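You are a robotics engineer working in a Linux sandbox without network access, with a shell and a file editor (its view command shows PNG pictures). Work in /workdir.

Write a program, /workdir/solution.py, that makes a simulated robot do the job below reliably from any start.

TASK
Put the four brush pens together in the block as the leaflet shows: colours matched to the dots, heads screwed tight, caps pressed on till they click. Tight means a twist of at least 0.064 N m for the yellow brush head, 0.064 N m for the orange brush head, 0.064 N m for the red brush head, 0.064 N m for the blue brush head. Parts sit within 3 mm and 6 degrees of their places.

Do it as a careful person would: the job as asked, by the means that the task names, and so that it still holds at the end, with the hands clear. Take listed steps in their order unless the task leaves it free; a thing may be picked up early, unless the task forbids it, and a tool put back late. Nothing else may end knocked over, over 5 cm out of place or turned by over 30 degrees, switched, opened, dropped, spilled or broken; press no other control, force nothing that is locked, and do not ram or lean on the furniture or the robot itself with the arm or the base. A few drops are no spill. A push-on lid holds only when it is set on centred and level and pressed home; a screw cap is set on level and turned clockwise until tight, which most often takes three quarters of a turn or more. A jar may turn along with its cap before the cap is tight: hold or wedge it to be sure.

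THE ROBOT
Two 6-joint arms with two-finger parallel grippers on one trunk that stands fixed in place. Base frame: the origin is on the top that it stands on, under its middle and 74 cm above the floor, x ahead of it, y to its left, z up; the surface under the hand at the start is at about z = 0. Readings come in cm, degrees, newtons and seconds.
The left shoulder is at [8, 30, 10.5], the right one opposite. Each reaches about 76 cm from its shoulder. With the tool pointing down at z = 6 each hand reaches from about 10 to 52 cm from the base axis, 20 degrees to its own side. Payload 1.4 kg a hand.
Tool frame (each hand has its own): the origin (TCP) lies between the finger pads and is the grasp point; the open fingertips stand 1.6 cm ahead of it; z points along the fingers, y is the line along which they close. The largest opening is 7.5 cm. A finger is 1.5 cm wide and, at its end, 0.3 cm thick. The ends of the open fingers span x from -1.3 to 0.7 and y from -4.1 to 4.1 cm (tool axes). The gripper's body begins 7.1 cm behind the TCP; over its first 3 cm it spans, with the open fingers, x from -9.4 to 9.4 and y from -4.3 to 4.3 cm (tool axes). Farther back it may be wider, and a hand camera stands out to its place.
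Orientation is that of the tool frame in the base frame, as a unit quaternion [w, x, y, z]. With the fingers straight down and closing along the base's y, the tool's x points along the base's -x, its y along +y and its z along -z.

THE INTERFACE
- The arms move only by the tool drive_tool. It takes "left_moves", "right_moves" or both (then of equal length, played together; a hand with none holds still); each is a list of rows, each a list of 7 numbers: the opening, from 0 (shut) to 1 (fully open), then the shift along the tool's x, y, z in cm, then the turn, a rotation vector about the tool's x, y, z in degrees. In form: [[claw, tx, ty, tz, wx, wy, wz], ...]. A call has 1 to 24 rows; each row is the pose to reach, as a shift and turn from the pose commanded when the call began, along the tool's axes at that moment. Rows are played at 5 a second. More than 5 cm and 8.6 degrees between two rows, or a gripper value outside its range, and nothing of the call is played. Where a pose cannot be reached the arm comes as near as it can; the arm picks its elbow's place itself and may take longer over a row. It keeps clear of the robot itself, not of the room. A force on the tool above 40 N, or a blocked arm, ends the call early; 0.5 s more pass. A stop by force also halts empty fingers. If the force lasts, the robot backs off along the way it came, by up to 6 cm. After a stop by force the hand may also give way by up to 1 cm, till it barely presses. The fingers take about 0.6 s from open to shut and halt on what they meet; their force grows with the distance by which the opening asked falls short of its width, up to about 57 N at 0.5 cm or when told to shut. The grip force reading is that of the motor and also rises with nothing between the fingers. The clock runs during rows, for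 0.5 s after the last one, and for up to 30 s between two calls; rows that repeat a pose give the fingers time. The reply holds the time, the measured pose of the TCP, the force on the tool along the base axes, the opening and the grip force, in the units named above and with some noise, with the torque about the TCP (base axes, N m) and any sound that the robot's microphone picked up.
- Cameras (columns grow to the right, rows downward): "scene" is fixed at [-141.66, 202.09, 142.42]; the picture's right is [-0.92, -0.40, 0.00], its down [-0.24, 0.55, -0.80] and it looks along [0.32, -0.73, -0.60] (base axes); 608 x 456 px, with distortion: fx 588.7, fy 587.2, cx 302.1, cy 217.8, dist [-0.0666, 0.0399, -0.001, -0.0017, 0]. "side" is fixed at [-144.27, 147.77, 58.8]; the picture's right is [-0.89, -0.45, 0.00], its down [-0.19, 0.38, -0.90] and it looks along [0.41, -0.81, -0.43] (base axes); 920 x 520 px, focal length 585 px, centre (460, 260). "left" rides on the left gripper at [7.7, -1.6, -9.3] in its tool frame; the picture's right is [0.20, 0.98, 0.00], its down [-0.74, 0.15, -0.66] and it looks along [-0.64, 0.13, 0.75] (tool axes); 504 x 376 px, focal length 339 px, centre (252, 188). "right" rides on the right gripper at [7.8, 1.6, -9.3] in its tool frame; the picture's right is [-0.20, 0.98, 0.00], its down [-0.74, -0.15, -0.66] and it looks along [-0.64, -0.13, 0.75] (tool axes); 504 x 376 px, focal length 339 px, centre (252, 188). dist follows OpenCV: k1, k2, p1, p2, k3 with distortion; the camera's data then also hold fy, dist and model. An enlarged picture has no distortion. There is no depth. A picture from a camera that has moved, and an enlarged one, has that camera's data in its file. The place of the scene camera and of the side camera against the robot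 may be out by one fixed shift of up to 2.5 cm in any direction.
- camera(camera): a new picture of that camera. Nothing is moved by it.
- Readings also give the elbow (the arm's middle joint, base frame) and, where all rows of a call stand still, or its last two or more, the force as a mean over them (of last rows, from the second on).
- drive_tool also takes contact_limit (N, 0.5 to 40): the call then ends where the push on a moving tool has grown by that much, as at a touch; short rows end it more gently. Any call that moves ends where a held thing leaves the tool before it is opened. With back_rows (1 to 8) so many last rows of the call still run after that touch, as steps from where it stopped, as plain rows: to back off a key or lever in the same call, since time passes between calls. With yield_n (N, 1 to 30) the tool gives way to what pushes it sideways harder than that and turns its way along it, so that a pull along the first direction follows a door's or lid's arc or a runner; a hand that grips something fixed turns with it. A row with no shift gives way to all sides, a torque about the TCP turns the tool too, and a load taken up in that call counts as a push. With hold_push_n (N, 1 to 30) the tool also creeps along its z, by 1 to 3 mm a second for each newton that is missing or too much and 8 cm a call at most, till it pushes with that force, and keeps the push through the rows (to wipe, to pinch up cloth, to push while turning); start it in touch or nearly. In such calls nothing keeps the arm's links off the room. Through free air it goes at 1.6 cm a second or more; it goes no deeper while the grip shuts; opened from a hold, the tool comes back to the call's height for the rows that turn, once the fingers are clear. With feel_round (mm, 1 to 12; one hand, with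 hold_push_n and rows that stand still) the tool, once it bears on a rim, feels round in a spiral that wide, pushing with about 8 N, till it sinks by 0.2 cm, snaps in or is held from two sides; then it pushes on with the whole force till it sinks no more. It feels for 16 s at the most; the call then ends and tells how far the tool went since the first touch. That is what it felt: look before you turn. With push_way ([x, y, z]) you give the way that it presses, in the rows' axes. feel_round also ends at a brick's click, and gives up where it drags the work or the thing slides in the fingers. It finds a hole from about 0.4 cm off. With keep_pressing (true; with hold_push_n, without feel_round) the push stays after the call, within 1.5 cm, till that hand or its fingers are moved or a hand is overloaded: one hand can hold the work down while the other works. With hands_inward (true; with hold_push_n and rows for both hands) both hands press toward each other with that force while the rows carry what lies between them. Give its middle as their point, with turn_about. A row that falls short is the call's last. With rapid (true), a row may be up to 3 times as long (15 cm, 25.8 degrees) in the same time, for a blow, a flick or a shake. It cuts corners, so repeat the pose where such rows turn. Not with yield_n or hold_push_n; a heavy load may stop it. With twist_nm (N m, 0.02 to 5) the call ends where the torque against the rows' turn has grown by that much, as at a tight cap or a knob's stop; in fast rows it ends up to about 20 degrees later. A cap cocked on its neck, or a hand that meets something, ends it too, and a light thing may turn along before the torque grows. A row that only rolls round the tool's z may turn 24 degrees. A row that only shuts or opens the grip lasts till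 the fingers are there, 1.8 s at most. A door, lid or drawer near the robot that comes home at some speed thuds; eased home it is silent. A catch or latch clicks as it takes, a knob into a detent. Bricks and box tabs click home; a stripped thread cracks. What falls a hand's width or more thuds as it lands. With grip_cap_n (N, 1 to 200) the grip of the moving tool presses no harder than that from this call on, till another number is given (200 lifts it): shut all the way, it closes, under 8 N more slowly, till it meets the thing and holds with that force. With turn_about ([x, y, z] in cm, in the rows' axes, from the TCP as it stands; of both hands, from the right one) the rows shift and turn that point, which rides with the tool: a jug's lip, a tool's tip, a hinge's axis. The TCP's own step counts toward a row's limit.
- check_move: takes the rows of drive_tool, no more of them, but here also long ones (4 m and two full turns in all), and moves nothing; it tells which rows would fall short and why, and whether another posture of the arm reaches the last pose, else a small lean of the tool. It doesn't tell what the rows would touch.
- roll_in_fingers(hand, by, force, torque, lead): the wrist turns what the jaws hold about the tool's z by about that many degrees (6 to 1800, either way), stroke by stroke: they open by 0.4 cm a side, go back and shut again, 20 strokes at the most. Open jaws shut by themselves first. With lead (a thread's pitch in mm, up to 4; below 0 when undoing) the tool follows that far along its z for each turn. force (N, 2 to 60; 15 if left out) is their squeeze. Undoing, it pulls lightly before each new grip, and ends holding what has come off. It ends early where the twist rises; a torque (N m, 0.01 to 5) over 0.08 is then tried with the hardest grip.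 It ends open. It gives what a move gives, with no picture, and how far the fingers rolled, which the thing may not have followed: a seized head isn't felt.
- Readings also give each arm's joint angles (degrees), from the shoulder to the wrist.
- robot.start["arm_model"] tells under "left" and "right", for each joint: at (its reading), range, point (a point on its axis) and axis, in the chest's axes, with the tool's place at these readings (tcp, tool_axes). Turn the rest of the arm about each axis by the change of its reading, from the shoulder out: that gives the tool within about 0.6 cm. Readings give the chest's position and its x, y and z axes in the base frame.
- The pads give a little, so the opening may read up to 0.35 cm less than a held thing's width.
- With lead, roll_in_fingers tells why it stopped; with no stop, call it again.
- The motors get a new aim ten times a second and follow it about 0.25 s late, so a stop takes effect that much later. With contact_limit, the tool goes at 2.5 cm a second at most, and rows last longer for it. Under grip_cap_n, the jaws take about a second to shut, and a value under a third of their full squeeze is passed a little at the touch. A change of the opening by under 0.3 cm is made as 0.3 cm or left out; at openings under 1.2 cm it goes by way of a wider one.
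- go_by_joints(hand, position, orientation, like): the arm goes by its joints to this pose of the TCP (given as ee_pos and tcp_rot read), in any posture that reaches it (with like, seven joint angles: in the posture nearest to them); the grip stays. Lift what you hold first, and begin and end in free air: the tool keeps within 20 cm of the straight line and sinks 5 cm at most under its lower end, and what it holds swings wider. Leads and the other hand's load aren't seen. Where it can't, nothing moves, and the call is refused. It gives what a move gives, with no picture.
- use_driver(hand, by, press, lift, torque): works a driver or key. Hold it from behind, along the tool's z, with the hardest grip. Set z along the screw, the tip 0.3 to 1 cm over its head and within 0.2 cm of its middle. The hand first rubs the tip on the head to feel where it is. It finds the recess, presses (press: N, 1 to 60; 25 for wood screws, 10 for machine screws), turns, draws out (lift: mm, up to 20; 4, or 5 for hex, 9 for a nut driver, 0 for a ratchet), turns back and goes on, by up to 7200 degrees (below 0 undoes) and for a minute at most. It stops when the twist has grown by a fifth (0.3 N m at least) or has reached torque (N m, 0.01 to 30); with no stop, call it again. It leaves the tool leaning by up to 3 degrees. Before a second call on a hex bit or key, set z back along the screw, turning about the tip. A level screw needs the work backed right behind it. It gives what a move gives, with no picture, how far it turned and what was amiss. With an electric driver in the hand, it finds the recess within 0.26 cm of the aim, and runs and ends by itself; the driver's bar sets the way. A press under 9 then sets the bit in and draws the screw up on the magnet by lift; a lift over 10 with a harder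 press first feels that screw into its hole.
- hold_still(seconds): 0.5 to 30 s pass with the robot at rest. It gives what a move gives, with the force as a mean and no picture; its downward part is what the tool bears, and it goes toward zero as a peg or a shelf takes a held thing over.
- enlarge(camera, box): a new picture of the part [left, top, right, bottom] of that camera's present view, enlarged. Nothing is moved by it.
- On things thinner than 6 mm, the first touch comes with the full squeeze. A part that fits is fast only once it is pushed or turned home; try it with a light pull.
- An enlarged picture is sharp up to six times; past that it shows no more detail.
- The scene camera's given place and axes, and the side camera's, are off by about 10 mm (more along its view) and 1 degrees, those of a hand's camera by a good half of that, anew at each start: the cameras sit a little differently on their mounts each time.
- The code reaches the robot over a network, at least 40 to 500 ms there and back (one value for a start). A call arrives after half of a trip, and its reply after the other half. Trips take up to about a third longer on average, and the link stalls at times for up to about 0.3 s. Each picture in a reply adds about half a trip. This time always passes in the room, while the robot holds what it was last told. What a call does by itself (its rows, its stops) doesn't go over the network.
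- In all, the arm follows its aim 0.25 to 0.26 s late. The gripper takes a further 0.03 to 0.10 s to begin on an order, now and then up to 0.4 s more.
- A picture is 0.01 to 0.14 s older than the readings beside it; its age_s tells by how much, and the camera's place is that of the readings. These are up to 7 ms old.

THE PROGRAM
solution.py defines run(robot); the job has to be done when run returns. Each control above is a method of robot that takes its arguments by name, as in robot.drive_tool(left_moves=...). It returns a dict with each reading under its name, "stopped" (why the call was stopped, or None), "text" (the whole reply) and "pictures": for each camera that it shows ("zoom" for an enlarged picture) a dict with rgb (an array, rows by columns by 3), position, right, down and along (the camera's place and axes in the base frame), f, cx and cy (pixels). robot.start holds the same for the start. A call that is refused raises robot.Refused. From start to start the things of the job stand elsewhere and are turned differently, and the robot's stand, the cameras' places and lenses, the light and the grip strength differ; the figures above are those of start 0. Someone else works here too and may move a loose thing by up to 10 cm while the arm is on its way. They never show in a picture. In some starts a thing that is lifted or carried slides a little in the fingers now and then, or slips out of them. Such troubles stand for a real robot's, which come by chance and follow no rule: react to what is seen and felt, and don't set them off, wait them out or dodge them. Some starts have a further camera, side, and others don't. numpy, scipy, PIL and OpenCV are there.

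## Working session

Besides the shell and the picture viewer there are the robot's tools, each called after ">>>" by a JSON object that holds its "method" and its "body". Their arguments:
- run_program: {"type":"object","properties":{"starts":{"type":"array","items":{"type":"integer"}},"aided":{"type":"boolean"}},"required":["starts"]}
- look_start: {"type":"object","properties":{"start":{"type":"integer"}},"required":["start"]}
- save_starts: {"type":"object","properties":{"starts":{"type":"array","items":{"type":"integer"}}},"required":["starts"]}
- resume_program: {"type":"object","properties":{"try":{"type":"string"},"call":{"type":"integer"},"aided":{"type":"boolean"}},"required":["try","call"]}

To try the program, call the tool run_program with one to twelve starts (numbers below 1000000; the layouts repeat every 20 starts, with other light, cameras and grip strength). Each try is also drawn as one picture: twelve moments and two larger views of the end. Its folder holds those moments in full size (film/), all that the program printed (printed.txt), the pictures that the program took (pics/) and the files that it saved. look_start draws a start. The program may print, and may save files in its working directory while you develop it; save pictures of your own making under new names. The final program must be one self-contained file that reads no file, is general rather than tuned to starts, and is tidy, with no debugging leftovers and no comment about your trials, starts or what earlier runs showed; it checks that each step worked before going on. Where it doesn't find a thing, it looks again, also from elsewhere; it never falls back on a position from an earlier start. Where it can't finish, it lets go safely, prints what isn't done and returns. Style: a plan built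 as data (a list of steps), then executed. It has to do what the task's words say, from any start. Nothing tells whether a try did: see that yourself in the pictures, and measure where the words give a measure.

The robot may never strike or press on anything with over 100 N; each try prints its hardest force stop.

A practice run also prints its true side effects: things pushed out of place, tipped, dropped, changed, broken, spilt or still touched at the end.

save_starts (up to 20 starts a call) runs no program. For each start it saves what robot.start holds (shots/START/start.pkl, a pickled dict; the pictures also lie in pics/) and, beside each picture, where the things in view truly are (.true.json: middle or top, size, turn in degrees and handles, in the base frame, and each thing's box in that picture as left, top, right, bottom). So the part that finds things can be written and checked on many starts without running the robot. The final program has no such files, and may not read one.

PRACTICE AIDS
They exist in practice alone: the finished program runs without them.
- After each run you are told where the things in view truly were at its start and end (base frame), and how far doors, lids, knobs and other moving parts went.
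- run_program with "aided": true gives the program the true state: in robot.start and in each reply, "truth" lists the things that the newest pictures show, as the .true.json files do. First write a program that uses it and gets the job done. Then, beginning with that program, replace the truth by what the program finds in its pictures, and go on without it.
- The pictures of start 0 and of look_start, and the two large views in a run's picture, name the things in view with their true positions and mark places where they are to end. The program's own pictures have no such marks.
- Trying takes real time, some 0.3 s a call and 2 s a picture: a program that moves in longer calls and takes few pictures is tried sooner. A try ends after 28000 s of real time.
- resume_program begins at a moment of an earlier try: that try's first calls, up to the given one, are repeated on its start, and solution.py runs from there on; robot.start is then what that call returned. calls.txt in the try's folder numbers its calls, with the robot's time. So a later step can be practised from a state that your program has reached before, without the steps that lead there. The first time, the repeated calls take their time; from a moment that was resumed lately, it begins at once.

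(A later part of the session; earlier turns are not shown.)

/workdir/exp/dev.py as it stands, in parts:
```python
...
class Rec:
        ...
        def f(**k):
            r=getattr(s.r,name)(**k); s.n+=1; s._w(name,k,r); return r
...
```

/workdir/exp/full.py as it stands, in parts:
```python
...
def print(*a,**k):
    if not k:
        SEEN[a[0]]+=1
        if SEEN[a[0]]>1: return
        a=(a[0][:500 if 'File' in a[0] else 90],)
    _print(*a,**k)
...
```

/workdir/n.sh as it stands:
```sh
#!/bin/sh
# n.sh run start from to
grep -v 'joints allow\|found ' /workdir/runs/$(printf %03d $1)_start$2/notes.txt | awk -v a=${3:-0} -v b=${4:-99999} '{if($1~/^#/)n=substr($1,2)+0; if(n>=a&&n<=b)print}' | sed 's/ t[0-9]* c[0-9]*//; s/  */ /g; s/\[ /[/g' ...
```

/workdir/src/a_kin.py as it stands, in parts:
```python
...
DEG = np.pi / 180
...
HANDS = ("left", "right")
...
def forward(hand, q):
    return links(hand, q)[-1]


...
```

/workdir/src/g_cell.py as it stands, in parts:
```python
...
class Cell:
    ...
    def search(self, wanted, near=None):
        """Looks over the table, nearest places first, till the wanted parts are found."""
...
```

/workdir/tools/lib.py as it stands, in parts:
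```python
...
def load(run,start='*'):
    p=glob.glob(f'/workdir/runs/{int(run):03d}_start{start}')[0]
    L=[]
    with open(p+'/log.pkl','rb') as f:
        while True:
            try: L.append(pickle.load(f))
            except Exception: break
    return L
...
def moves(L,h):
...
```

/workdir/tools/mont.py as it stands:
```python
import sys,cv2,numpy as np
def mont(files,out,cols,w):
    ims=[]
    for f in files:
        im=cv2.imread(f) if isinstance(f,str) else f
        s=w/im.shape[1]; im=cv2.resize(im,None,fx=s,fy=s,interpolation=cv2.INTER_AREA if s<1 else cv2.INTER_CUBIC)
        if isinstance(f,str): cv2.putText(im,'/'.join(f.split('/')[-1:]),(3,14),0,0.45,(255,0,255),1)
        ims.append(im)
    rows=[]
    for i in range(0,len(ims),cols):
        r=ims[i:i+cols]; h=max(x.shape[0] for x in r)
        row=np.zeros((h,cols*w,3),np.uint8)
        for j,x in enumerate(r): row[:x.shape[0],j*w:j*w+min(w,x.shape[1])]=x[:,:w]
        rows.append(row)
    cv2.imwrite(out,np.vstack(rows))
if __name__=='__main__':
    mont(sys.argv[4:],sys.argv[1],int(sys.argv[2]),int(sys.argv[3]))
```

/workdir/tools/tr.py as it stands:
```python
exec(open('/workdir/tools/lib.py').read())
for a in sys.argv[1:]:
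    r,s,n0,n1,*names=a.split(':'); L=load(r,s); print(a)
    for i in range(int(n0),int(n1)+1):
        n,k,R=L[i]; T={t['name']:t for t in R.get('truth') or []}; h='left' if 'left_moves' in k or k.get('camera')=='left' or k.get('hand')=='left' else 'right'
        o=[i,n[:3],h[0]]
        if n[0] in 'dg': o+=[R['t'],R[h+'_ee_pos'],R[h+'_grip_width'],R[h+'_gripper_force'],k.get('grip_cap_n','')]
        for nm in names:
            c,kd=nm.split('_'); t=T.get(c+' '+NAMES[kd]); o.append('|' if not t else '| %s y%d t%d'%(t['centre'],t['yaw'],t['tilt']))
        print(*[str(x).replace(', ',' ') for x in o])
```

View /workdir/view/a.png

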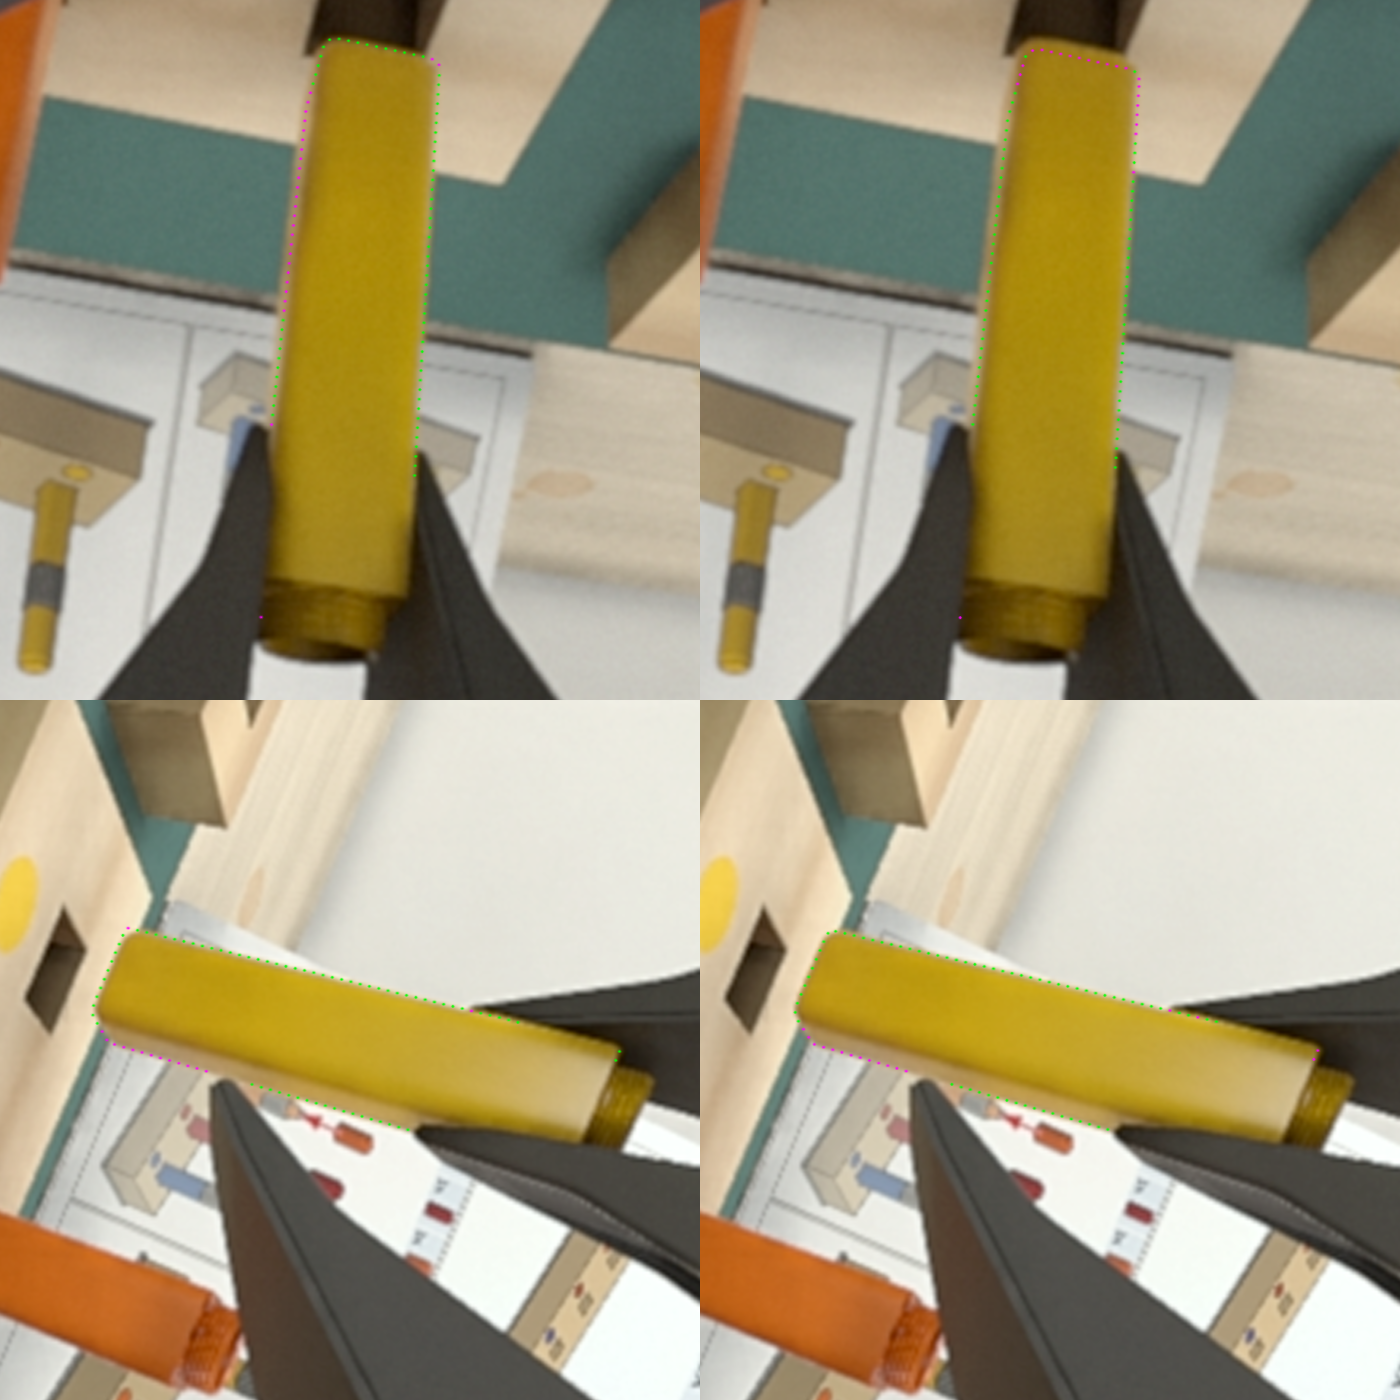

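```bash
cd /workdir && cat > tools/feelstat.py <<'E'
import re,sys,glob
for d in sorted(glob.glob('/workdir/runs/%03d_start*'%int(sys.argv[1]))):
    o=[]; cur=None
    for l in open(d+'/notes.txt'):
        w=l.split()
        if len(w)<5: continue
        if w[3]=='line':
            m=re.search(r'err\[(.*?)\]',l); e=max(abs(float(x)) for x in m[1].split()[:2]) if m else 0
            k=w[5][0]+w[6][:3]
            if k!=cur: o.append(' '+k+':'); cur=k
            o.append('L' if e<.13 else 'L(%s,%.2f)'%(w[0],e))
        if w[3]=='feel': o.append('.')
        if w[3]=='reached': o.append('r')
        if w[3]=='TROUBLE' and 'row' not in l: o.append('!')
    print(d[-2:],''.join(o))
E
python tools/feelstat.py 17
```

```text
22  bbar:L.......r...........rL..r rbar:L.r obar:L.......r...........rL(#208,0.14).......r...........rL(#239,0.16).......r ybar:L(#282,0.26).......r...........rL(#313,0.20).......r...........rL(#344,0.38).r!LL.......r..r ycar:L.r ocar:L.r.rL.r rcar:L.r bcar:L.r.r bhea:L.......r rhea:L...r ohea:L(#995,0.15)..r yhea:L(#1119,0.14)...r ycap:L(#1259,0.19)..r ocap:L.r rcap:L.r bcap:L.r
23  bbar:L..r rbar:L.......r..r obar:L..r ybar:L..r ycar:L.r ocar:L.r.r rcar:L.r.r bcar:L.r bhea:L.......r.....r rhea:L..r ohea:L.r yhea:L.......r ycap:L.r! ocap:L(#1147,0.28).r rcap:L(#1211,0.20).r bcap:L(#1275,0.13).r
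24  bbar:L.r rbar:L.......r...........rLL.......r...........rLL(#164,0.16).......r...r obar:L...r ybar:L.......r.........rLL..r! ycar:L.rL.r ocar:L.r rcar:L.r bcar:L.r bhea:L..r... rhea:L.......r.....r ohea:L(#945,0.21).r yhea:L...r
28  bbar:L.......r........r rbar:L.r obar:L.r ybar:L.......r...........rL.r ycar:L.r.r ocar:LL.r.rLL.r rcar:L.r.rL.r bcar:L.r bhea:L.......r...........rLL!L.......r rhea:L....r! ohea:L.......r.....r! yhea:L....r
29  bbar:L.......r...........rL..r rbar:L.......r...........rL...r obar:L.......rLL.r ybar:L.......r!L.......r ycar:L.r.r ocar:L.r.r rcar:L.r.rL.r.rL.r bcar:L.r.r bhea:L.......r rhea:L.r ohea:L....r yhea:L.......r ycap:L.r ocap:L.r rcap:L.r bcap:L.r
31  bbar:L......r rbar:L(#123,0.18).......r!!L.r obar:L.......r...........rLL.......rLL.......r.........r!L...r ybar:L.......r...........rLL....r ycar:L.r ocar:L.r rcar:L.r.rL.r bcar:L.r bhea:L.....r rhea:L...r ohea:L....r yhea:L....r
32  bbar:L.r rbar:L...r obar:L.......r...r ybar:L..r ycar:L.r.rL.r ocar:L.r rcar:L.r bcar:L.r bhea:L......r rhea:L.r!! ohea:L...r yhea:L...r ycap:L.r ocap:L(#1148,0.14).r rcap:L(#1239,0.14).r bcap:L.r
35  bbar:L.......r..........r rbar:L.......r..........rL.r obar:L...r ybar:L.......r...r ycar:L.r ocar:L.r rcar:L.r bcar:L.r bhea:L...r rhea:L.......r
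36  bbar:L....r rbar:L..r obar:L.......r...........rLL.....r ybar:L.....r ycar:L.r ocar:L.r.r!L.r rcar:L.r.r bcar:L.r bhea:L.....r.. rhea:L...r
39 ! bbar:L.....r rbar:L.......r...........rL.......r obar:L.......r ybar:L.......r ycar:L.r.rL.r.rL.r ocar:L.r rcar:L.r.r bcar:L.r.r bhea:L.....r.... rhea:L.r ohea:LL.......r..........r yhea:L...r ycap:L.r ocap:L.r rcap:L..r bcap:L.r
```

```bash
cd /workdir && cat > tools/firstfeel.py <<'E'
import re,sys,glob
kind=sys.argv[2]
for d in sorted(glob.glob('/workdir/runs/%03d_start*'%int(sys.argv[1]))):
    prev=''
    for l in open(d+'/notes.txt'):
        w=l.split()
        if len(w)>6 and w[3]=='feel' and w[5]==kind and ' lower ' in prev:
            a=re.findall(r'\[(.*?)\]',prev); b=re.findall(r'\[(.*?)\]',l); f=lambda s:' '.join('%5.2f'%float(x) for x in s.split())
            print(d[-2:],w[0],'|',f(a[0]),'|',f(b[0]),'|',b[1].split()[2],'|',f(b[2]) if kind!='barrel' else b[2].split()[2])
        prev=l
E
python tools/firstfeel.py 17 barrel | awk 'NR%2==0' ; python tools/firstfeel.py 17 head | awk 'NR%2==0'
```

```text
22 #111 | -0.01  0.03  0.04 | -0.04  0.05  2.65 | 0. | 2.6
22 #182 | -0.05 -0.09 -0.00 | -0.16  0.02  2.75 | 8.16 | 2.8
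22 #244 | -0.02 -0.04  0.11 | -0.21  0.23  2.72 | 7.31 | 2.8
22 #318 |  0.01  0.03  0.05 | -0.30  0.21  2.68 | 2.67 | 2.8
22 #378 |  0.05 -0.08  0.05 | -0.19  0.26  2.64 | 2.85 | 2.8
23 #102 |  0.03  0.05 -0.07 | -0.13  0.23  2.78 | -0.34 | 2.8
23 #182 |  0.09 -0.06  0.12 | -0.15  0.12  2.75 | 6.07 | 2.8
24 #101 |  0.04 -0.01 -0.04 | -0.30  0.04  2.67 | 8.5 | 2.8
24 #170 | -0.03 -0.05 -0.06 | -0.17  0.02  2.65 | 6.87 | 2.8
24 #259 | -0.07 -0.00  0.00 | -0.24  0.09  2.70 | 7.61 | 2.8
28 #69 | -0.09  0.09  0.06 |  0.03  0.14  2.86 | -0.95 | 2.9
28 #156 |  0.02 -0.07  0.15 | -0.09  0.09  2.49 | 0.82 | 2.5
28 #222 |  0.05  0.01 -0.04 | -0.00  0.12  2.46 | 0.81 | 2.4
29 #124 | -0.03  0.02 -0.04 | -0.06  0.01  2.65 | -0.37 | 2.5
29 #194 |  0.10 -0.13  0.18 | -0.13  0.09  2.77 | 4.58 | 2.8
29 #264 | -0.08 -0.02 -0.04 |  0.02  0.06  2.59 | 0.69 | 2.6
29 #361 | -0.04  0.01 -0.13 | -0.12  0.04  2.77 | 2.12 | 2.8
31 #128 |  0.08 -0.02 -0.08 | -0.29 -0.10  2.72 | 5.87 | 2.8
31 #279 | -0.04  0.04 -0.01 | -0.22  0.07  2.78 | 3.35 | 2.8
31 #333 | -0.06  0.03 -0.05 | -0.23  0.12  2.72 | 5.38 | 2.7
31 #403 | -0.02  0.02 -0.06 | -0.27 -0.03  2.80 | 5.27 | 2.8
32 #64 |  0.03 -0.05 -0.01 | -0.05  0.06  2.56 | 0.57 | 2.5
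32 #136 | -0.08  0.05  0.07 | -0.08  0.36  2.74 | 5.35 | 2.8
35 #65 |  0.05 -0.06 -0.04 | -0.17  0.18  2.72 | -0.9 | 2.8
35 #151 | -0.06 -0.01 -0.15 |  0.04  0.14  2.48 | -0.5 | 2.4
35 #230 |  0.02 -0.03 -0.03 | -0.20  0.12  2.76 | 3.7 | 2.8
36 #144 | -0.09 -0.00 -0.02 | -0.10  0.03  2.64 | -0.23 | 2.5
36 #214 | -0.04  0.01 -0.11 | -0.11  0.16  2.72 | 6.63 | 2.8
39 #106 | -0.04  0.02  0.00 |  0.00 -0.12  2.72 | 1.23 | 2.6
39 #179 |  0.03  0.03 -0.09 | -0.15  0.04  2.75 | -0.42 | 2.7
39 #264 |  0.00 -0.01 -0.08 | -0.16  0.23  2.70 | 0.37 | 2.7
22 #872 | -0.02 -0.05  0.06 | -0.01 -0.06  0.54 | 3.13 | -0.10 -0.10  0.50
22 #1127 | -0.06 -0.18 -0.08 |  0.01  0.06  0.66 | 1.94 |  0.00 -0.10  0.60
23 #650 | -0.00 -0.03  0.02 | -0.00  0.04  0.55 | 4.21 |  0.00 -0.10  0.50
23 #902 |  0.02 -0.02  0.22 | -0.01 -0.01  0.48 | 0.73 | -0.40  0.00  0.60
24 #688 |  0.05  0.06 -0.02 | -0.03  0.04  0.46 | 0.93 |  0.10  0.00  0.40
24 #953 | -0.01  0.02 -0.07 | -0.14  0.03  0.35 | 2.17 |  0.00  0.00  0.30
28 #605 | -0.01  0.07 -0.08 | -0.02 -0.21  0.85 | 0.21 | -0.10 -0.20  0.80
28 #788 |  0.03  0.02  0.09 | -0.12  0.00  0.53 | 3.19 | -0.10  0.00  0.60
28 #1088 | -0.07 -0.05  0.08 |  0.08  0.06  0.63 | 1.32 |  0.00  0.00  0.60
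29 #879 |  0.05  0.02 -0.02 | -0.06  0.02  0.38 | 1.62 |  0.00  0.00  0.30
29 #1145 |  0.02 -0.05 -0.00 |  0.01 -0.01  0.59 | 2.57 | -0.10  0.00  0.60
31 #907 |  0.08  0.05  0.03 |  0.07 -0.14  0.66 | 2.79 |  0.10 -0.10  0.60
31 #1173 |  0.07  0.05  0.03 |  0.06 -0.03  0.58 | 2.51 |  0.00  0.10  0.60
32 #658 |  0.04 -0.04 -0.02 | -0.03  0.03  0.38 | 1.11 |  0.00  0.10  0.30
32 #950 | -0.02 -0.06  0.06 |  0.02 -0.04  0.55 | 3.47 | -0.10 -0.10  0.60
35 #718 | -0.04  0.01 -0.01 |  0.03  0.04  0.59 | 2.85 | -0.10  0.10  0.60
36 #676 | -0.02  0.07 -0.06 | -0.04  0.10  0.49 | -0.27 |  0.00  0.00  0.30
39 #665 |  0.03 -0.07  0.06 | -0.05 -0.02  0.53 | 1.75 | -0.10 -0.10  0.60
39 #799 |  0.00 -0.02 -0.02 | -0.04 -0.10  0.36 | 2.33 |  0.00  0.00  0.30
39 #1075 | -0.08  0.03  0.01 |  0.09  0.03  0.55 | 2.91 | -0.10  0.00  0.60
```

```bash
cd /workdir && ./n.sh 17 29 308 331 | grep -v 'sureness\|poor look' | cut -c1-110; echo; ./n.sh 17 31 132 161 | grep -v 'sureness\|poor look' | cut -c1-110
```

```text
#308 gauge yellow barrel 0.87 115 0.45 [-0.11 0.14 -0.03 1.24 0.17 -0. ]
#308 reached yellow barrel 0.30 2.62 T[0. 0. 2.7] y-93 t4/4
#310 push [-0.13 0.14 2.56] 0.10 8.11 [-0.56 0.67 8.34] 1.73
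#311 push [-0.1 0.15 2.53] 0.03 11.24 [-1.3 2.4 10.5] 1.73
#312 push [-0.16 0.12 2.51] 0.02 13.54 [-0.3 0.8 11.7] 1.73
#313 push [-0.2 0.14 2.49] 0.02 15.82 [0.3 0.8 15.8] 1.73
#314 push [-0.25 0.17 2.42] 0.08 17.56 [-0.2 0.4 13.9] 1.73
#315 push [-0.14 0.25 2.33] 0.09 18.15 [0.7 -1. 19.1] 1.73
#316 push [-0.05 0.18 2.26] 0.06 20.83 [0.2 0.3 18.9] 1.75
#317 push [-0.02 0.23 2.16] 0.10 21.12 [0.3 -0.2 19.6] 1.75
#318 push [-0.03 0.29 1.96] 0.21 21.03 [2. -0.4 21.4] 1.75
#320 TEXT drive_tool heard: thud
#321 released yellow barrel T[0. 0. -4.6] y-92 t90/90
#323 measure failed yellow barrel 0.15 31
#327 measure failed yellow barrel 0.12 21
#331 measure failed yellow barrel 0.09 19
#331 TROUBLE the yellow barrel is not on its pen

#132 feel red barrel 0.28 [-0.32 0.08 2.7 ] [-0.2 -1.2 7.3] T[0. 0. 2.8] y-88 t3/3
#133 feel red barrel 0.34 [-0.23 0.07 2.66] [-0.7 -0.8 7.5] T[0. 0. 2.8] y-88 t4/4
#134 feel red barrel 0.40 [-0.28 0.12 2.66] [0.4 -1. 6.8] T[0. 0. 2.8] y-88 t5/5
#137 gauge red barrel 0.88 147 0.49 [-0.26 0.12 -0.06 0.75 1.46 0. ]
#137 reached red barrel 0.38 2.64 T[0. 0. 2.8] y-88 t4/4
#139 push [-0.12 0.04 2.67] 0.01 7.00 [-0.4 0.1 2.7] 1.74
#140 push [-0.16 0.05 2.64] 0.03 9.26 [-0.3 0.9 4.8] 1.74
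#141 push [-0.15 0.06 2.63] 0.01 11.74 [-0.1 -0.4 7.8] 1.74
#142 push [-0.2 0.08 2.57] 0.06 13.65 [0.7 -0.2 12.4] 1.74
#143 push [-0.22 0.11 2.52] 0.05 15.97 [0.7 0.8 13.7] 1.74
#144 push [-0.26 0.15 2.47] 0.05 17.99 [0.9 -0.7 17.1] 1.74
#145 push [-0.31 0.12 2.41] 0.06 19.92 [1.7 0.5 19.4] 1.74
#146 push [-0.26 0.19 2.35] 0.07 21.96 [1. -0.5 18.9] 1.74
#147 push [-0.31 0.23 2.1 ] 0.24 20.87 [0.7 0. 19. ] 1.74
#148 push [0. 0.24 1.7 ] 0.40 21.73 [0.9 0.3 21.4] 1.74
#150 TEXT drive_tool heard: thud
#151 released red barrel T[0. 0. -4.6] y-15 t90/90
#153 measure failed red barrel 0.09 17
#157 measure failed red barrel 0.08 14
#161 measure failed red barrel 0.03 8
#161 TROUBLE the red barrel is not on its pen
```

```bash
cd /workdir && ./n.sh 17 36 378 416 | grep -v 'sureness\|poor look' | cut -c1-110; python tools/tr.py 17:36:390:406:orange_cartridge; echo; ./n.sh 17 32 760 790 | grep -v 'sureness\|poor look' | cut -c1-110
```

```text
#379 pen orange barrel 1.00 66 [0.03 0.07 -0.02 -1.65 -0.33 -0.08]
#379 gauge orange cartridge 0.84 202 0.55 [0. -0.07 -0.02 -0.38 -0.05 -0. ]
#379 reached orange cartridge 0.16 7.94 T[-0.2 0.2 8. ] y-18 t1/1
#381 push [-0.13 0.26 7.84] 0.09 5.24 [1.2 0.8 7.4] 1.08
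#382 push [-0.16 0.25 7.81] 0.03 7.85 [1.5 1.3 6.1] 1.08
#383 push [-0.12 0.18 7.77] 0.04 9.81 [-1.1 -1.9 2.4] 1.08
#384 push [-0.26 0.2 7.72] 0.05 11.71 [-0.6 -0.7 5.2] 1.08
#385 push [-0.24 0.15 7.67] 0.05 13.61 [1.1 1.7 9.9] 1.08
#386 push [-0.28 0.13 7.62] 0.05 15.50 [1.4 0.8 12.2] 1.08
#387 push [-0.28 0.07 7.57] 0.05 17.38 [-0.1 0.2 14.1] 1.08
#388 push [-0.3 0.05 7.52] 0.05 19.30 [0.4 0.7 15.1] 1.08
#389 push [-0.29 -0. 7.51] 0.01 21.52 [0.5 0. 17.3] 1.08
#390 push [-0.33 -0. 7.4 ] 0.11 21.42 [0.5 1.7 17.8] 1.08
#391 push [-0.41 -0. 7.24] 0.16 21.92 [-0.6 0.6 19.9] 1.08
#392 push [-0.54 0.04 7.15] 0.08 23.77 [-0.8 -0.3 21.5] 1.08
#393 push [-0.45 0.02 7.13] 0.02 26.41 [0.2 -0.4 22.8] 1.08
#394 push [-0.42 0.02 7.01] 0.11 26.31 [0.6 -1.4 20.8] 1.08
#395 push [-0.51 -0. 6.83] 0.19 26.60 [0.2 -1.7 21.4] 1.08
#396 push [-0.56 -0.02 6.66] 0.17 28.23 [-0.3 -0.5 24.5] 1.08
#397 push [-0.59 -0.02 6.62] 0.04 32.04 [0.1 -0.4 28.5] 1.08
#400 released orange cartridge T[10.6 -4.8 -5.8] y87 t90/0
#402 pen orange barrel 0.91 58 [0.04 0.05 -0.03 -0.03 -0.02 -0.07]
#404 measure failed orange cartridge 0.07 30
#408 pen orange barrel 0.92 67 [0.04 0. -0.02 0.04 0.05 -0.02]
#410 measure failed orange cartridge 0.65 11
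#414 pen orange barrel 0.94 87 [0.04 -0.01 -0.01 0.07 -0.02 -0.03]
#416 measure failed orange cartridge 0.75 9
#416 TROUBLE the orange cartridge is not on its pen
17:36:390:406:orange_cartridge
390 dri r 669.4 [33.83 5.36 19.2] 1.08 31.2  | [33.9 6.1 15.2] y-18 t2
391 dri r 670.5 [33.75 5.36 19.04] 1.08 31.3  | [33.9 6.1 15.2] y-19 t2
392 dri r 671.7 [33.62 5.4 18.95] 1.08 30.7  | [33.9 6.2 15.2] y-19 t3
393 dri r 672.8 [33.71 5.38 18.93] 1.08 31.6  | [33.9 6.2 15.2] y-19 t3
394 dri r 674.0 [33.74 5.38 18.82] 1.08 31.5  | [33.9 6.2 15.2] y-19 t2
395 dri r 675.2 [33.65 5.36 18.63] 1.08 31.1  | [33.8 6.2 15.2] y-19 t3
396 dri r 676.4 [33.6 5.34 18.46] 1.08 30.7  | [33.8 6.1 15.2] y-19 t3
397 dri r 677.6 [33.57 5.34 18.42] 1.08 31.1  | [33.8 6.1 15.2] y-19 t3
398 dri r 680.4 [34.02 5.69 19.52] 1.08 31.1  | [33.9 6.3 15.2] y-19 t3
399 dri r 682.8 [34.01 5.7 19.67] 2.78 0.1 200.0 | [34.2 5.5 15.2] y-11 t9
400 dri r 684.8 [33.94 5.54 23.07] 2.78 0.1  | [44.8 0.9 1.5] y87 t90
401 cam r | [44.8 0.9 1.5] y87 t90
402 cam l | [44.8 0.9 1.5] y87 t90
403 enl r | [44.8 0.9 1.5] y87 t90
404 enl l | [44.8 0.9 1.5] y87 t90
405 dri l 690.2 [28.0 13.92 19.93] 7.46 0.0  | [44.8 0.9 1.5] y87 t90
406 cam l | [44.8 0.9 1.5] y87 t90

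#766 grip orange head 2.08 [0.23 -0.02 1.2 ] [-0.01 -0.08 -0.03] 75.00
#775 pen orange barrel 0.80 86 [-0.02 -0. 0.03 -0.05 -0.08 -0.03]
#775 gauge orange head 0.82 181 0.42 [-0.05 0.05 0.13 0.22 0.92 -0. ]
#775 TROUBLE the orange head has turned in the fingers
#781 pen orange barrel 0.84 105 [-0. -0.02 0.03 -0.13 -0.12 -0.05]
#781 gauge orange head 0.78 174 0.42 [-0.03 0.05 -0. 0.16 -0.03 -0. ]
#781 TROUBLE the orange head has turned in the fingers
#788 gauge orange head 0.94 129 0.61 [0.02 -0.05 -0.04 0.08 0.59 -0. ]
#790 lower 0.73 [0.08 0.06 0.01] [0.6 0. 0.6] -0.50
```

```bash
cd /workdir && ./n.sh 17 28 585 690 | grep -v 'sureness\|poor look\|lower\|feel blue head 0.[1235]' | cut -c1-120; ./n.sh 17 24 305 330 | cut -c1-120
```

```text
#589 grip blue head 2.10 [0.81 -0.3 2.88] [0.04 -0.05 -0.11] 75.00
#598 pen blue barrel 0.63 66 [0.01 -0. 0. -0.04 0.01 0.01]
#598 gauge blue head 0.79 137 0.46 [0.1 -0.03 0.07 0.03 -0.1 0. ]
#598 line up blue head err[-0.05 0.06 0.11] tilt0 [0.2 -0.16 -0.1 0.14 0.13 0.2 ] 0.30
#605 feel blue head 0.00 [-0.02 -0.21 0.85] [0.07 3.7 0.21] T[-0.1 -0.2 0.8] y30 t1/0
#611 feel blue head 0.40 [0.36 -0.01 0.74] [-0.4 -3.6 0.2] T[0.3 -0.1 0.6] y30 t0/2
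#614 pen blue barrel 0.43 23 [-0.03 0. -0. 0.11 -0.24 -0. ]
#614 gauge blue head 0.84 147 0.45 [-0.02 -0.01 -0.06 -0.09 -0.02 -0. ]
#614 reached blue head 0.22 0.97 T[-0.1 -0.2 0.9] y30 t1/0
#615 feel blue head 0.00 [-0.16 -0.01 0.73] [-0.1 -2.9 0. ] T[-0.1 -0.1 0.7] y30 t1/0
#621 feel blue head 0.40 [0.44 -0.08 0.78] [-0.5 -0.3 -0.7] T[0.4 -0.1 0.7] y30 t1/1
#622 feel blue head 0.46 [0.48 -0.03 0.67] [-0.5 -3.8 0.3] T[0.4 -0.1 0.6] y30 t0/2
#625 feel blue head 0.64 [0.6 -0.12 0.69] [-2.4 -4.2 0.3] T[0.5 -0.2 0.6] y30 t0/2
#628 pen blue barrel 0.42 22 [-0.03 0. 0. 0.02 -0.19 -0. ]
#628 gauge blue head 0.68 119 0.37 [-0.01 0.05 0.14 -0.03 -0.11 -0. ]
#628 reached blue head 0.09 0.99 T[-0.1 0.1 0.6] y31 t1/0
#631 pen blue barrel 0.55 62 [-0.04 0.02 0. -0.05 -0.09 0.01]
#631 gauge blue head 0.81 141 0.45 [0.02 -0.05 -0.14 -0.08 0.04 -0. ]
#631 line up blue head err[-0.04 0.06 0.1 ] tilt1 [0. -0.07 -0.3 -0.47 -0.05 0.14] 0.20
#636 pen blue barrel 0.60 70 [-0.05 0.01 0.01 0.03 -0.09 0.01]
#636 gauge blue head 0.83 145 0.45 [-0. -0.03 -0.03 -0.08 0.44 -0. ]
#636 line up blue head err[-0. 0.01 0.1 ] tilt1 [0.03 0.16 -0.19 -1.29 -0.5 -0.06] 0.20
#639 TROUBLE the blue head does not go in
#646 pen blue barrel 0.58 53 [-0. -0.01 0. 0.02 0.06 -0.01]
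#646 gauge blue head 0.89 191 0.53 [0.03 0.02 0. -0.14 -0.17 0. ]
#646 line up blue head err[0.01 -0.01 -0.02] tilt0 [-0.14 -0.16 0.12 -0.35 -0.08 -0.05] 0.00
#654 feel blue head 0.00 [0.01 -0.22 0.79] [-0.03 3.52 0.33] T[0. -0.3 0.8] y14 t1/0
#660 feel blue head 0.40 [0.51 -0.01 0.66] [-1. -4. 1.1] T[0.4 -0.1 0.6] y14 t0/2
#663 pen blue barrel 0.35 16 [-0. 0. -0. -0.23 -0.02 0. ]
#663 gauge blue head 0.85 172 0.50 [-0.06 -0. -0.08 -0.04 0.25 0. ]
#663 reached blue head 0.09 0.35 T[0. 0.1 0.3] y14 t1/0
#665 released blue head T[0. 0. 0.3] y14 t0/0
#667 pen blue barrel 0.49 28 [0.02 0. -0. 0.02 0.03 0.01]
#669 placed blue head err[0.04 -0.03 0.04] tilt0 0.84 409 [0.01 0.34 0.12]
#669 screw blue head right 31 0.00
#683 twist [0.06 -0.02 -0.02 0.03 0.01 0.05 0.02 0.02] [-0.06 -0.19 -0.1 ] [1.2 0.6 1.8] 3.60
#689 twist [0.05 -0.03 0.03 0.05 0.05 0.06 0.01 0.04] [0.05 0.01 0.07] [1.3 0.6 0.5] 2.06
#690 stroke 0.42 0.01 0
#307 released yellow barrel T[0. 0. 0.] y-93 t0/0
#309 placed yellow barrel err[-0.01 0.02 -0. ] tilt0 0.91 143 [0.06 -0. 0.36]
#309 STATE
#309 STEP yellow cartridge None
#309 plan yellow cartridge 0.99 [('left', 0.92)]
#316 TROUBLE the fingers met something on their way to the yellow cartridge
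#321 inspect try yellow cartridge 0.89 145
#321 sureness 4.00
#321 inspect yellow cartridge err[-0.01 0. -0.04] tilt0 0.89 145
#321 plan yellow cartridge 0.99 [('left', 0.92)]
#329 grip yellow cartridge 1.08 [0.59 -1.27 -0.18] [0.07 -0.08 0.05] 45.00
```

```bash
cd /workdir && for s in 22 23 24 28 29 31 32 35 36 39; do echo -n "$s: "; ./n.sh 17 $s | grep ' plan .* \(head\|cap\)' | sed "s/#[0-9]* plan //; s/('left', /L/g; s/('right', /R/g; s/[)]//g; s/ellow\|range\|ed \|lue//; s/ head/h/; s/ cap/c/" | tr '\n' ';'; echo; done; cat > tools/cartstat.py <<'E'
import re,sys,glob
for d in sorted(glob.glob('/workdir/runs/%03d_start*'%int(sys.argv[1]))):
    o=[];P=[]
    for l in open(d+'/notes.txt'):
        w=l.split()
        if len(w)<6: continue
        g=[[float(x) for x in s.split()] for s in re.findall(r'\[([-\d. ]*?)\]',l)]
        if w[3]=='reached' and w[5]=='cartridge': o.append('%s/%s(%.1f/%.1f)'%(w[6][1:],w[7],(g[0][0]**2+g[0][1]**2)**.5,g[0][2]) if g else w[6]+'/'+w[7]); P=[]
        if w[3]=='push': P.append((g[0][2],g[1][2]))
        if w[3]=='released' and w[5]=='cartridge': print(d[-2:],w[0],*o,'| F',max(p[1] for p in P),'end',P[-1][0],'true',g and g[0][2]); o=[]
E
python tools/cartstat.py 17
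```

```text
22: bh 0.64 [L0.49];rhead 1.00 [R0.68];oh 0.99 [L0.93];yh 0.99 [L0.65];yc 1.00 [R0.98];oc 0.98 [R0.89];rcap 0.98 [R0.91];bc 0.98 [R0.78];
23: bh 0.98 [R0.47];rhead 0.83 [R0.58];oh 0.97 [L0.71];yh 1.00 [R0.67];yc 0.99 [R0.72];oc 0.97 [R0.93];rcap 0.99 [R0.92];bc 0.99 [R0.95];
24: bh 0.97 [L0.92];rhead 0.99 [L0.72];oh 0.99 [L0.93];yh 0.97 [L0.93];oc 0.98 [R0.95];rcap 0.99 [R0.91];rcap 0.98 [R0.84];
28: bh -0.26 [];bh 0.71 [L0.37];rhead 0.99 [L0.58];oh 0.99 [R0.63];oh 1.00 [R0.6];yh 0.73 [L0.7];yh 0.96 [L0.64];
29: bh 0.98 [L0.6];rhead 0.99 [L0.71];oh 0.97 [L0.93];yh -0.34 [];yh 0.73 [L0.49];yc 0.73 [R0.54];oc 0.99 [R0.76];rcap 0.99 [R0.94];bc 0.98 [R0.84];
31: bh 0.98 [L0.91];rhead 0.92 [L0.73];oh 0.40 [L0.35];yh 0.99 [L0.72];oc 0.99 [R0.9];oc 0.95 [R0.87];oc 0.95 [R0.83];oc 0.99 [R0.79];
32: bh 1.00 [L0.45];rhead 0.95 [L0.49];oh 0.67 [L0.29];oh 0.97 [R0.75];yh 0.99 [R0.68];yc 0.89 [R0.55];oc 0.98 [R0.88];rcap 0.99 [R0.67, R0.88];rcap 0.99 [R0.88];bc 0.98 [R0.93];
35: bh 0.42 [L0.24, L0.92];bh 1.00 [L0.92];rhead 0.96 [L0.57];oh 0.28 [L0.22];yh 1.00 [L0.93];
36: rcap -0.34 [];rcap 0.55 [L0.35, R0.92];bh 1.00 [L0.92];rhead 0.99 [L0.91];oh 0.99 [L0.71];
39: bh 0.68 [L0.37, L0.92];bh 0.99 [L0.9];rhead 0.99 [L0.72];oh 0.83 [L0.65];yh 0.98 [L0.94];yc 0.99 [R0.92];oc 1.00 [R0.99];rcap 0.97 [R0.55];bc 0.97 [R0.93];
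22 #450 .09/7.82(0.0/7.8) | F 9.4 end 0.79 true 1.1
22 #538 .28/7.96(0.2/8.0) .19/7.94(0.3/8.0) .06/7.78(0.1/7.8) | F 7.7 end 0.93 true 1.0
22 #612 .06/7.66(0.0/7.6) | F 5.8 end 0.95 true 1.0
22 #688 .26/7.94(0.3/8.0) .13/7.83(0.1/7.9) | F 8.9 end 0.82 true 1.0
23 #243 .12/7.98(0.1/8.0) | F 6.9 end 0.89 true 1.0
23 #317 .38/7.95(0.3/8.0) .07/7.82(0.1/7.8) | F 9.1 end 1.0 true 1.2
23 #390 .32/7.98(0.2/8.0) .15/7.78(0.2/7.8) | F 6.6 end 0.8 true 0.9
23 #454 .05/7.66(0.0/7.7) | F 7.8 end 0.84 true 0.9
24 #397 .15/7.93(0.1/8.0) .09/7.74(0.0/7.8) | F 9.2 end 0.97 true 1.2
24 #472 .11/7.76(0.1/7.8) | F 9.0 end 0.75 true 1.1
24 #546 .10/7.76(0.1/7.7) | F 9.6 end 0.81 true 0.9
24 #618 .09/7.73(0.1/7.7) | F 6.8 end 0.81 true 0.9
28 #293 .22/7.96(0.1/8.0) .07/7.70(0.1/7.7) | F 9.3 end 0.84 true 1.0
28 #385 .28/7.95(0.1/8.0) .28/7.92(0.1/7.9) .10/7.70(0.1/7.7) | F 9.3 end 0.14 true 0.3
28 #469 .29/7.94(0.1/8.0) .23/7.97(0.1/8.0) .06/7.69(0.1/7.7) | F 7.7 end 0.81 true 0.9
28 #536 .05/7.61(0.1/7.6) | F 5.9 end 0.9 true 1.0
29 #437 .30/7.88(0.1/7.8) .20/7.79(0.0/7.8) | F 11.0 end 0.77 true 0.9
29 #519 .21/7.95(0.1/8.0) .03/7.66(0.1/7.7) | F 5.8 end 0.79 true 0.9
29 #618 .28/7.96(0.2/8.0) .32/7.90(0.2/8.0) .27/7.93(0.2/8.0) .18/7.92(0.1/8.0) .12/7.68(0.1/7.7) | F 9.5 end 0.81 true 1.0
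29 #690 .40/7.89(0.3/8.0) .13/7.63(0.0/7.7) | F 8.6 end 0.89 true 1.2
31 #504 .13/7.82(0.1/7.8) | F 8.6 end 0.72 true 0.8
31 #573 .06/7.75(0.1/7.8) | F 10.2 end 0.62 true 1.1
31 #657 .27/7.99(0.2/8.0) .26/7.94(0.1/7.9) .11/7.73(0.0/7.7) | F 8.6 end 0.72 true 0.7
31 #727 .15/7.77(0.1/7.8) | F 6.6 end 0.77 true 0.8
32 #259 .21/8.03(0.1/8.0) .28/7.96(0.2/8.0) .15/8.01(0.1/8.0) | F 6.3 end 0.95 true 1.0
32 #330 .12/7.74(0.1/7.7) | F 9.0 end 1.03 true 1.2
32 #402 .14/7.72(0.0/7.7) | F 8.1 end 0.7 true 0.8
32 #469 .24/7.71(0.0/7.7) | F 9.9 end 0.88 true 1.0
35 #303 .13/7.71(0.1/7.7) | F 6.9 end 0.84 true 1.1
35 #373 .10/7.75(0.1/7.7) | F 9.7 end 0.87 true 1.1
35 #444 .08/7.71(0.0/7.7) | F 7.4 end 0.9 true 1.0
35 #514 .04/7.70(0.0/7.7) | F 7.2 end 0.72 true 0.8
36 #323 .09/7.76(0.0/7.8) | F 8.8 end 0.93 true 1.1
36 #400 .25/7.95(0.2/8.0) .16/7.94(0.3/8.0) | F 28.5 end 6.62 true -5.8
36 #463 .09/7.68(0.1/7.7) | F 7.6 end 1.29 true 1.5
36 #540 .28/7.97(0.1/8.0) .08/7.71(0.1/7.7) | F 7.5 end 0.76 true 0.9
36 #609 .04/7.65(0.1/7.7) | F 7.1 end 0.92 true 0.9
39 #361 .29/7.95(0.2/8.0) .27/7.94(0.2/8.0) .29/7.95(0.1/8.0) .31/7.94(0.2/8.0) .10/7.68(0.0/7.7) | F 7.9 end 0.92 true 1.0
39 #434 .08/7.72(0.1/7.7) | F 6.2 end 0.82 true 1.0
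39 #509 .25/7.98(0.1/8.0) .06/7.74(0.1/7.7) | F 10.0 end 0.88 true 1.0
39 #585 .29/7.95(0.2/8.0) .02/7.88(0.1/7.9) | F 9.2 end 0.94 true 1.1
```

```bash
cd /workdir && cat > tools/headstat.py <<'E'
import re,sys,glob
kind=sys.argv[2]
for d in sorted(glob.glob('/workdir/runs/%03d_start*'%int(sys.argv[1]))):
    o=[];P=[]
    for l in open(d+'/notes.txt'):
        w=l.split()
        if len(w)<6 or w[5]!=kind: continue
        g=[[float(x) for x in s.split()] for s in re.findall(r'\[([-\d. ]*?)\]',l)]
        if w[3]=='feel':
            if w[6]=='0.00': P=[]
            P.append(g[0][2])
        if w[3]=='reached': o.append('%s %.2f>%.2f v%s/%s %s'%(w[0],P[0] if P else 0,P[-1] if P else 0,w[6][1:],w[7],'T%.1f'%g[0][2] if g else ''))
        if w[3]=='placed' and g[-1][1]>.15: o.append('p%.2f |'%g[-1][1])
    print(d[-2:],*o)
E
python tools/headstat.py 17 head
```

```text
22 #752 0.54>0.37 v.05/0.37 T0.3 p0.38 | #877 0.54>0.35 v.07/0.41 T0.3 p0.36 | #1008 0.57>0.40 v.09/0.27 T0.3 p0.35 | #1132 0.66>0.40 v.09/0.34 T0.3 p0.38 |
23 #517 0.55>0.56 v.27/0.65 T0.6 #525 0.61>0.35 v.02/0.38 T0.3 p0.39 | #654 0.55>0.37 v.11/0.37 T0.3 p0.37 | #780 0.30>0.30 v.04/0.34 T0.3 p0.40 | #911 0.48>0.42 v.20/0.32 T0.4 p0.43 |
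24 #684 0.42>0.39 v.02/0.35 T0.3 p0.42 | #821 0.55>0.64 v.07/0.62 T0.6 #829 0.62>0.38 v.07/0.37 T0.3 p0.38 | #956 0.35>0.35 v.05/0.35 T0.3 p0.39 | #1083 0.60>0.35 v.03/0.35 T0.3 p0.37 |
28 #614 0.85>0.74 v.22/0.97 T0.9 #628 0.73>0.69 v.09/0.99 T0.6 #663 0.79>0.66 v.09/0.35 T0.3 p0.34 | #794 0.53>0.38 v.29/0.35 T0.3 p0.39 | #942 0.66>0.69 v.42/0.65 T0.6 #950 0.69>0.43 v.23/0.39 T0.3 p0.38 | #1094 0.63>0.39 v.01/0.37 T0.3 p0.40 |
29 #755 0.64>0.52 v.02/0.39 T0.3 p0.37 | #882 0.38>0.38 v.11/0.34 T0.3 p0.38 | #1010 0.61>0.40 v.01/0.36 T0.3 p0.36 | #1154 0.59>0.40 v.07/0.39 T0.3 p0.40 |
31 #788 0.43>0.40 v.01/0.41 T0.3 p0.40 | #912 0.66>0.45 v.03/0.36 T0.3 p0.38 | #1044 0.59>0.38 v.00/0.30 T0.3 p0.37 | #1179 0.58>0.38 v.03/0.37 T0.3 p0.34 |
32 #534 0.59>0.35 v.01/0.35 T0.3 p0.35 | #661 0.38>0.38 v.04/0.39 T0.3 p0.41 | #828 0.60>0.36 v.01/0.40 T0.3 p0.38 | #955 0.55>0.34 v.06/0.40 T0.3 p0.39 |
35 #599 0.55>0.36 v.01/0.34 T0.3 p0.36 | #727 0.59>0.42 v.15/0.37 T0.3 p0.39 |
36 #672 0.58>0.39 v.02/0.40 T0.3 p0.39 | #802 0.57>0.39 v.03/0.41 T0.3 p0.41 |
39 #672 0.53>0.37 v.01/0.34 T0.3 p0.39 | #802 0.36>0.36 v.02/0.38 T0.3 p0.36 | #936 0.60>0.60 v.22/0.61 T0.6 #949 0.51>0.30 v.02/0.34 T0.3 p0.40 | #1080 0.55>0.37 v.04/0.35 T0.3 p0.37 |
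```

```bash
cd /workdir && cat > tools/calls.py <<'E'
exec(open('/workdir/tools/lib.py').read())
for a in sys.argv[1:]:
    r,s,n0,n1=a.split(':'); L=load(r,s)
    M=sorted(((m[0],h,m) for h in HANDS for m in moves(L,h) if int(n0)<=m[0]<=int(n1)),key=lambda x:x[0])
    for n,h,(i,Q,q,R,k) in M: print(n,h[0],len(Q)-1,'q',np.round(q/DEG).astype(int),'lag',(q-Q[-1])/DEG,np.array(R[h+'_ee_pos'])-forward(h,Q[-1])[:3,3],R[h+'_wrist_force'],R[h+'_grip_width'],R['stopped'] or '')
E
python tools/calls.py 17:24:310:317 17:24:324:329; python tools/tr.py 17:24:315:317:yellow_cartridge
```

```text
310 r 21 q [-23 -24 104  75   1   3] lag [ 0.05  0.01  0.02 -0.43  0.37 -0.67] [0.23 0.09 0.04] [0.3, -0.4, 1.3] 7.52 
311 l 16 q [-53  39  58  39  -5  -5] lag [-0.19  0.12 -0.66  0.66  0.93  0.76] [0.01 0.03 0.16] [-3.0, 3.2, -0.6] 2.72 
313 l 2 q [-53  40  58  38  -6  -6] lag [-0.06 -0.01 -0.71  0.94  0.65  0.52] [0.   0.14 0.25] [-1.0, -0.8, 0.7] 2.72 
314 l 2 q [-53  39  61  37  -6  -6] lag [-0.04  0.33 -0.76  1.16  0.53  0.4 ] [-0.02  0.17 -0.09] [1.3, -1.6, 0.7] 2.72 
315 l 2 q [-53  40  62  35  -6  -6] lag [-0.07  0.6  -1.42  1.5   0.56  0.37] [0.03 0.07 0.02] [-0.3, -0.9, 0.9] 2.72 
316 l 2 q [-53  39  65  33  -6  -6] lag [-0.11  0.46 -0.39  0.75  0.54  0.26] [-0.05  0.12 -0.36] [1.9, -3.0, 1.1] 2.72 
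317 l 5 q [-53  39  59  38  -6  -6] lag [-0.13  0.    0.43 -1.25  0.63  0.51] [ 0.2  -0.24 -0.01] [-0.5, 1.3, -0.3] 2.72 
324 l 2 q [-53  40  58  39  -6  -6] lag [-0.1   0.19 -1.    1.2   0.18  0.02] [-0.1   0.05  0.21] [-0.2, 0.4, 1.0] 2.72 
325 l 2 q [-53  40  60  37  -6  -6] lag [-0.12  0.62 -1.68  1.59  0.27  0.12] [-0.04 -0.03  0.16] [1.0, 0.4, 0.3] 2.72 
326 l 3 q [-53  40  63  35  -6  -6] lag [-0.12  0.77 -1.16  1.16  0.24  0.16] [-0.05 -0.03 -0.24] [1.3, -1.3, 1.6] 2.72 
327 l 2 q [-53  39  64  34  -6  -6] lag [-0.16  0.94 -1.27  1.36  0.46  0.33] [-0.06 -0.01 -0.38] [1.9, -1.8, 1.1] 2.72 
328 l 2 q [-53  39  65  32  -6  -6] lag [-0.06  0.92 -1.15  1.15  0.3   0.31] [ 0.01 -0.   -0.39] [2.1, -3.2, 1.6] 2.72 
329 l 3 q [-53  39  66  32  -6  -6] lag [-0.11  0.76 -0.98  0.77  0.34  0.3 ] [ 0.03 -0.08 -0.26] [-1.2, 2.7, -1.2] 1.08 
17:24:315:317:yellow_cartridge
315 dri l 497.7 [39.34 -16.6 11.3] 2.72 0.1  | [39.4 -16.9 5.9] y-93 t0
316 dri l 498.7 [39.21 -16.47 10.36] 2.72 0.1  | [39.4 -16.9 5.9] y-93 t0
317 dri l 500.4 [39.37 -16.53 12.88] 2.72 0.1  | [39.4 -16.9 5.9] y-93 t0
```

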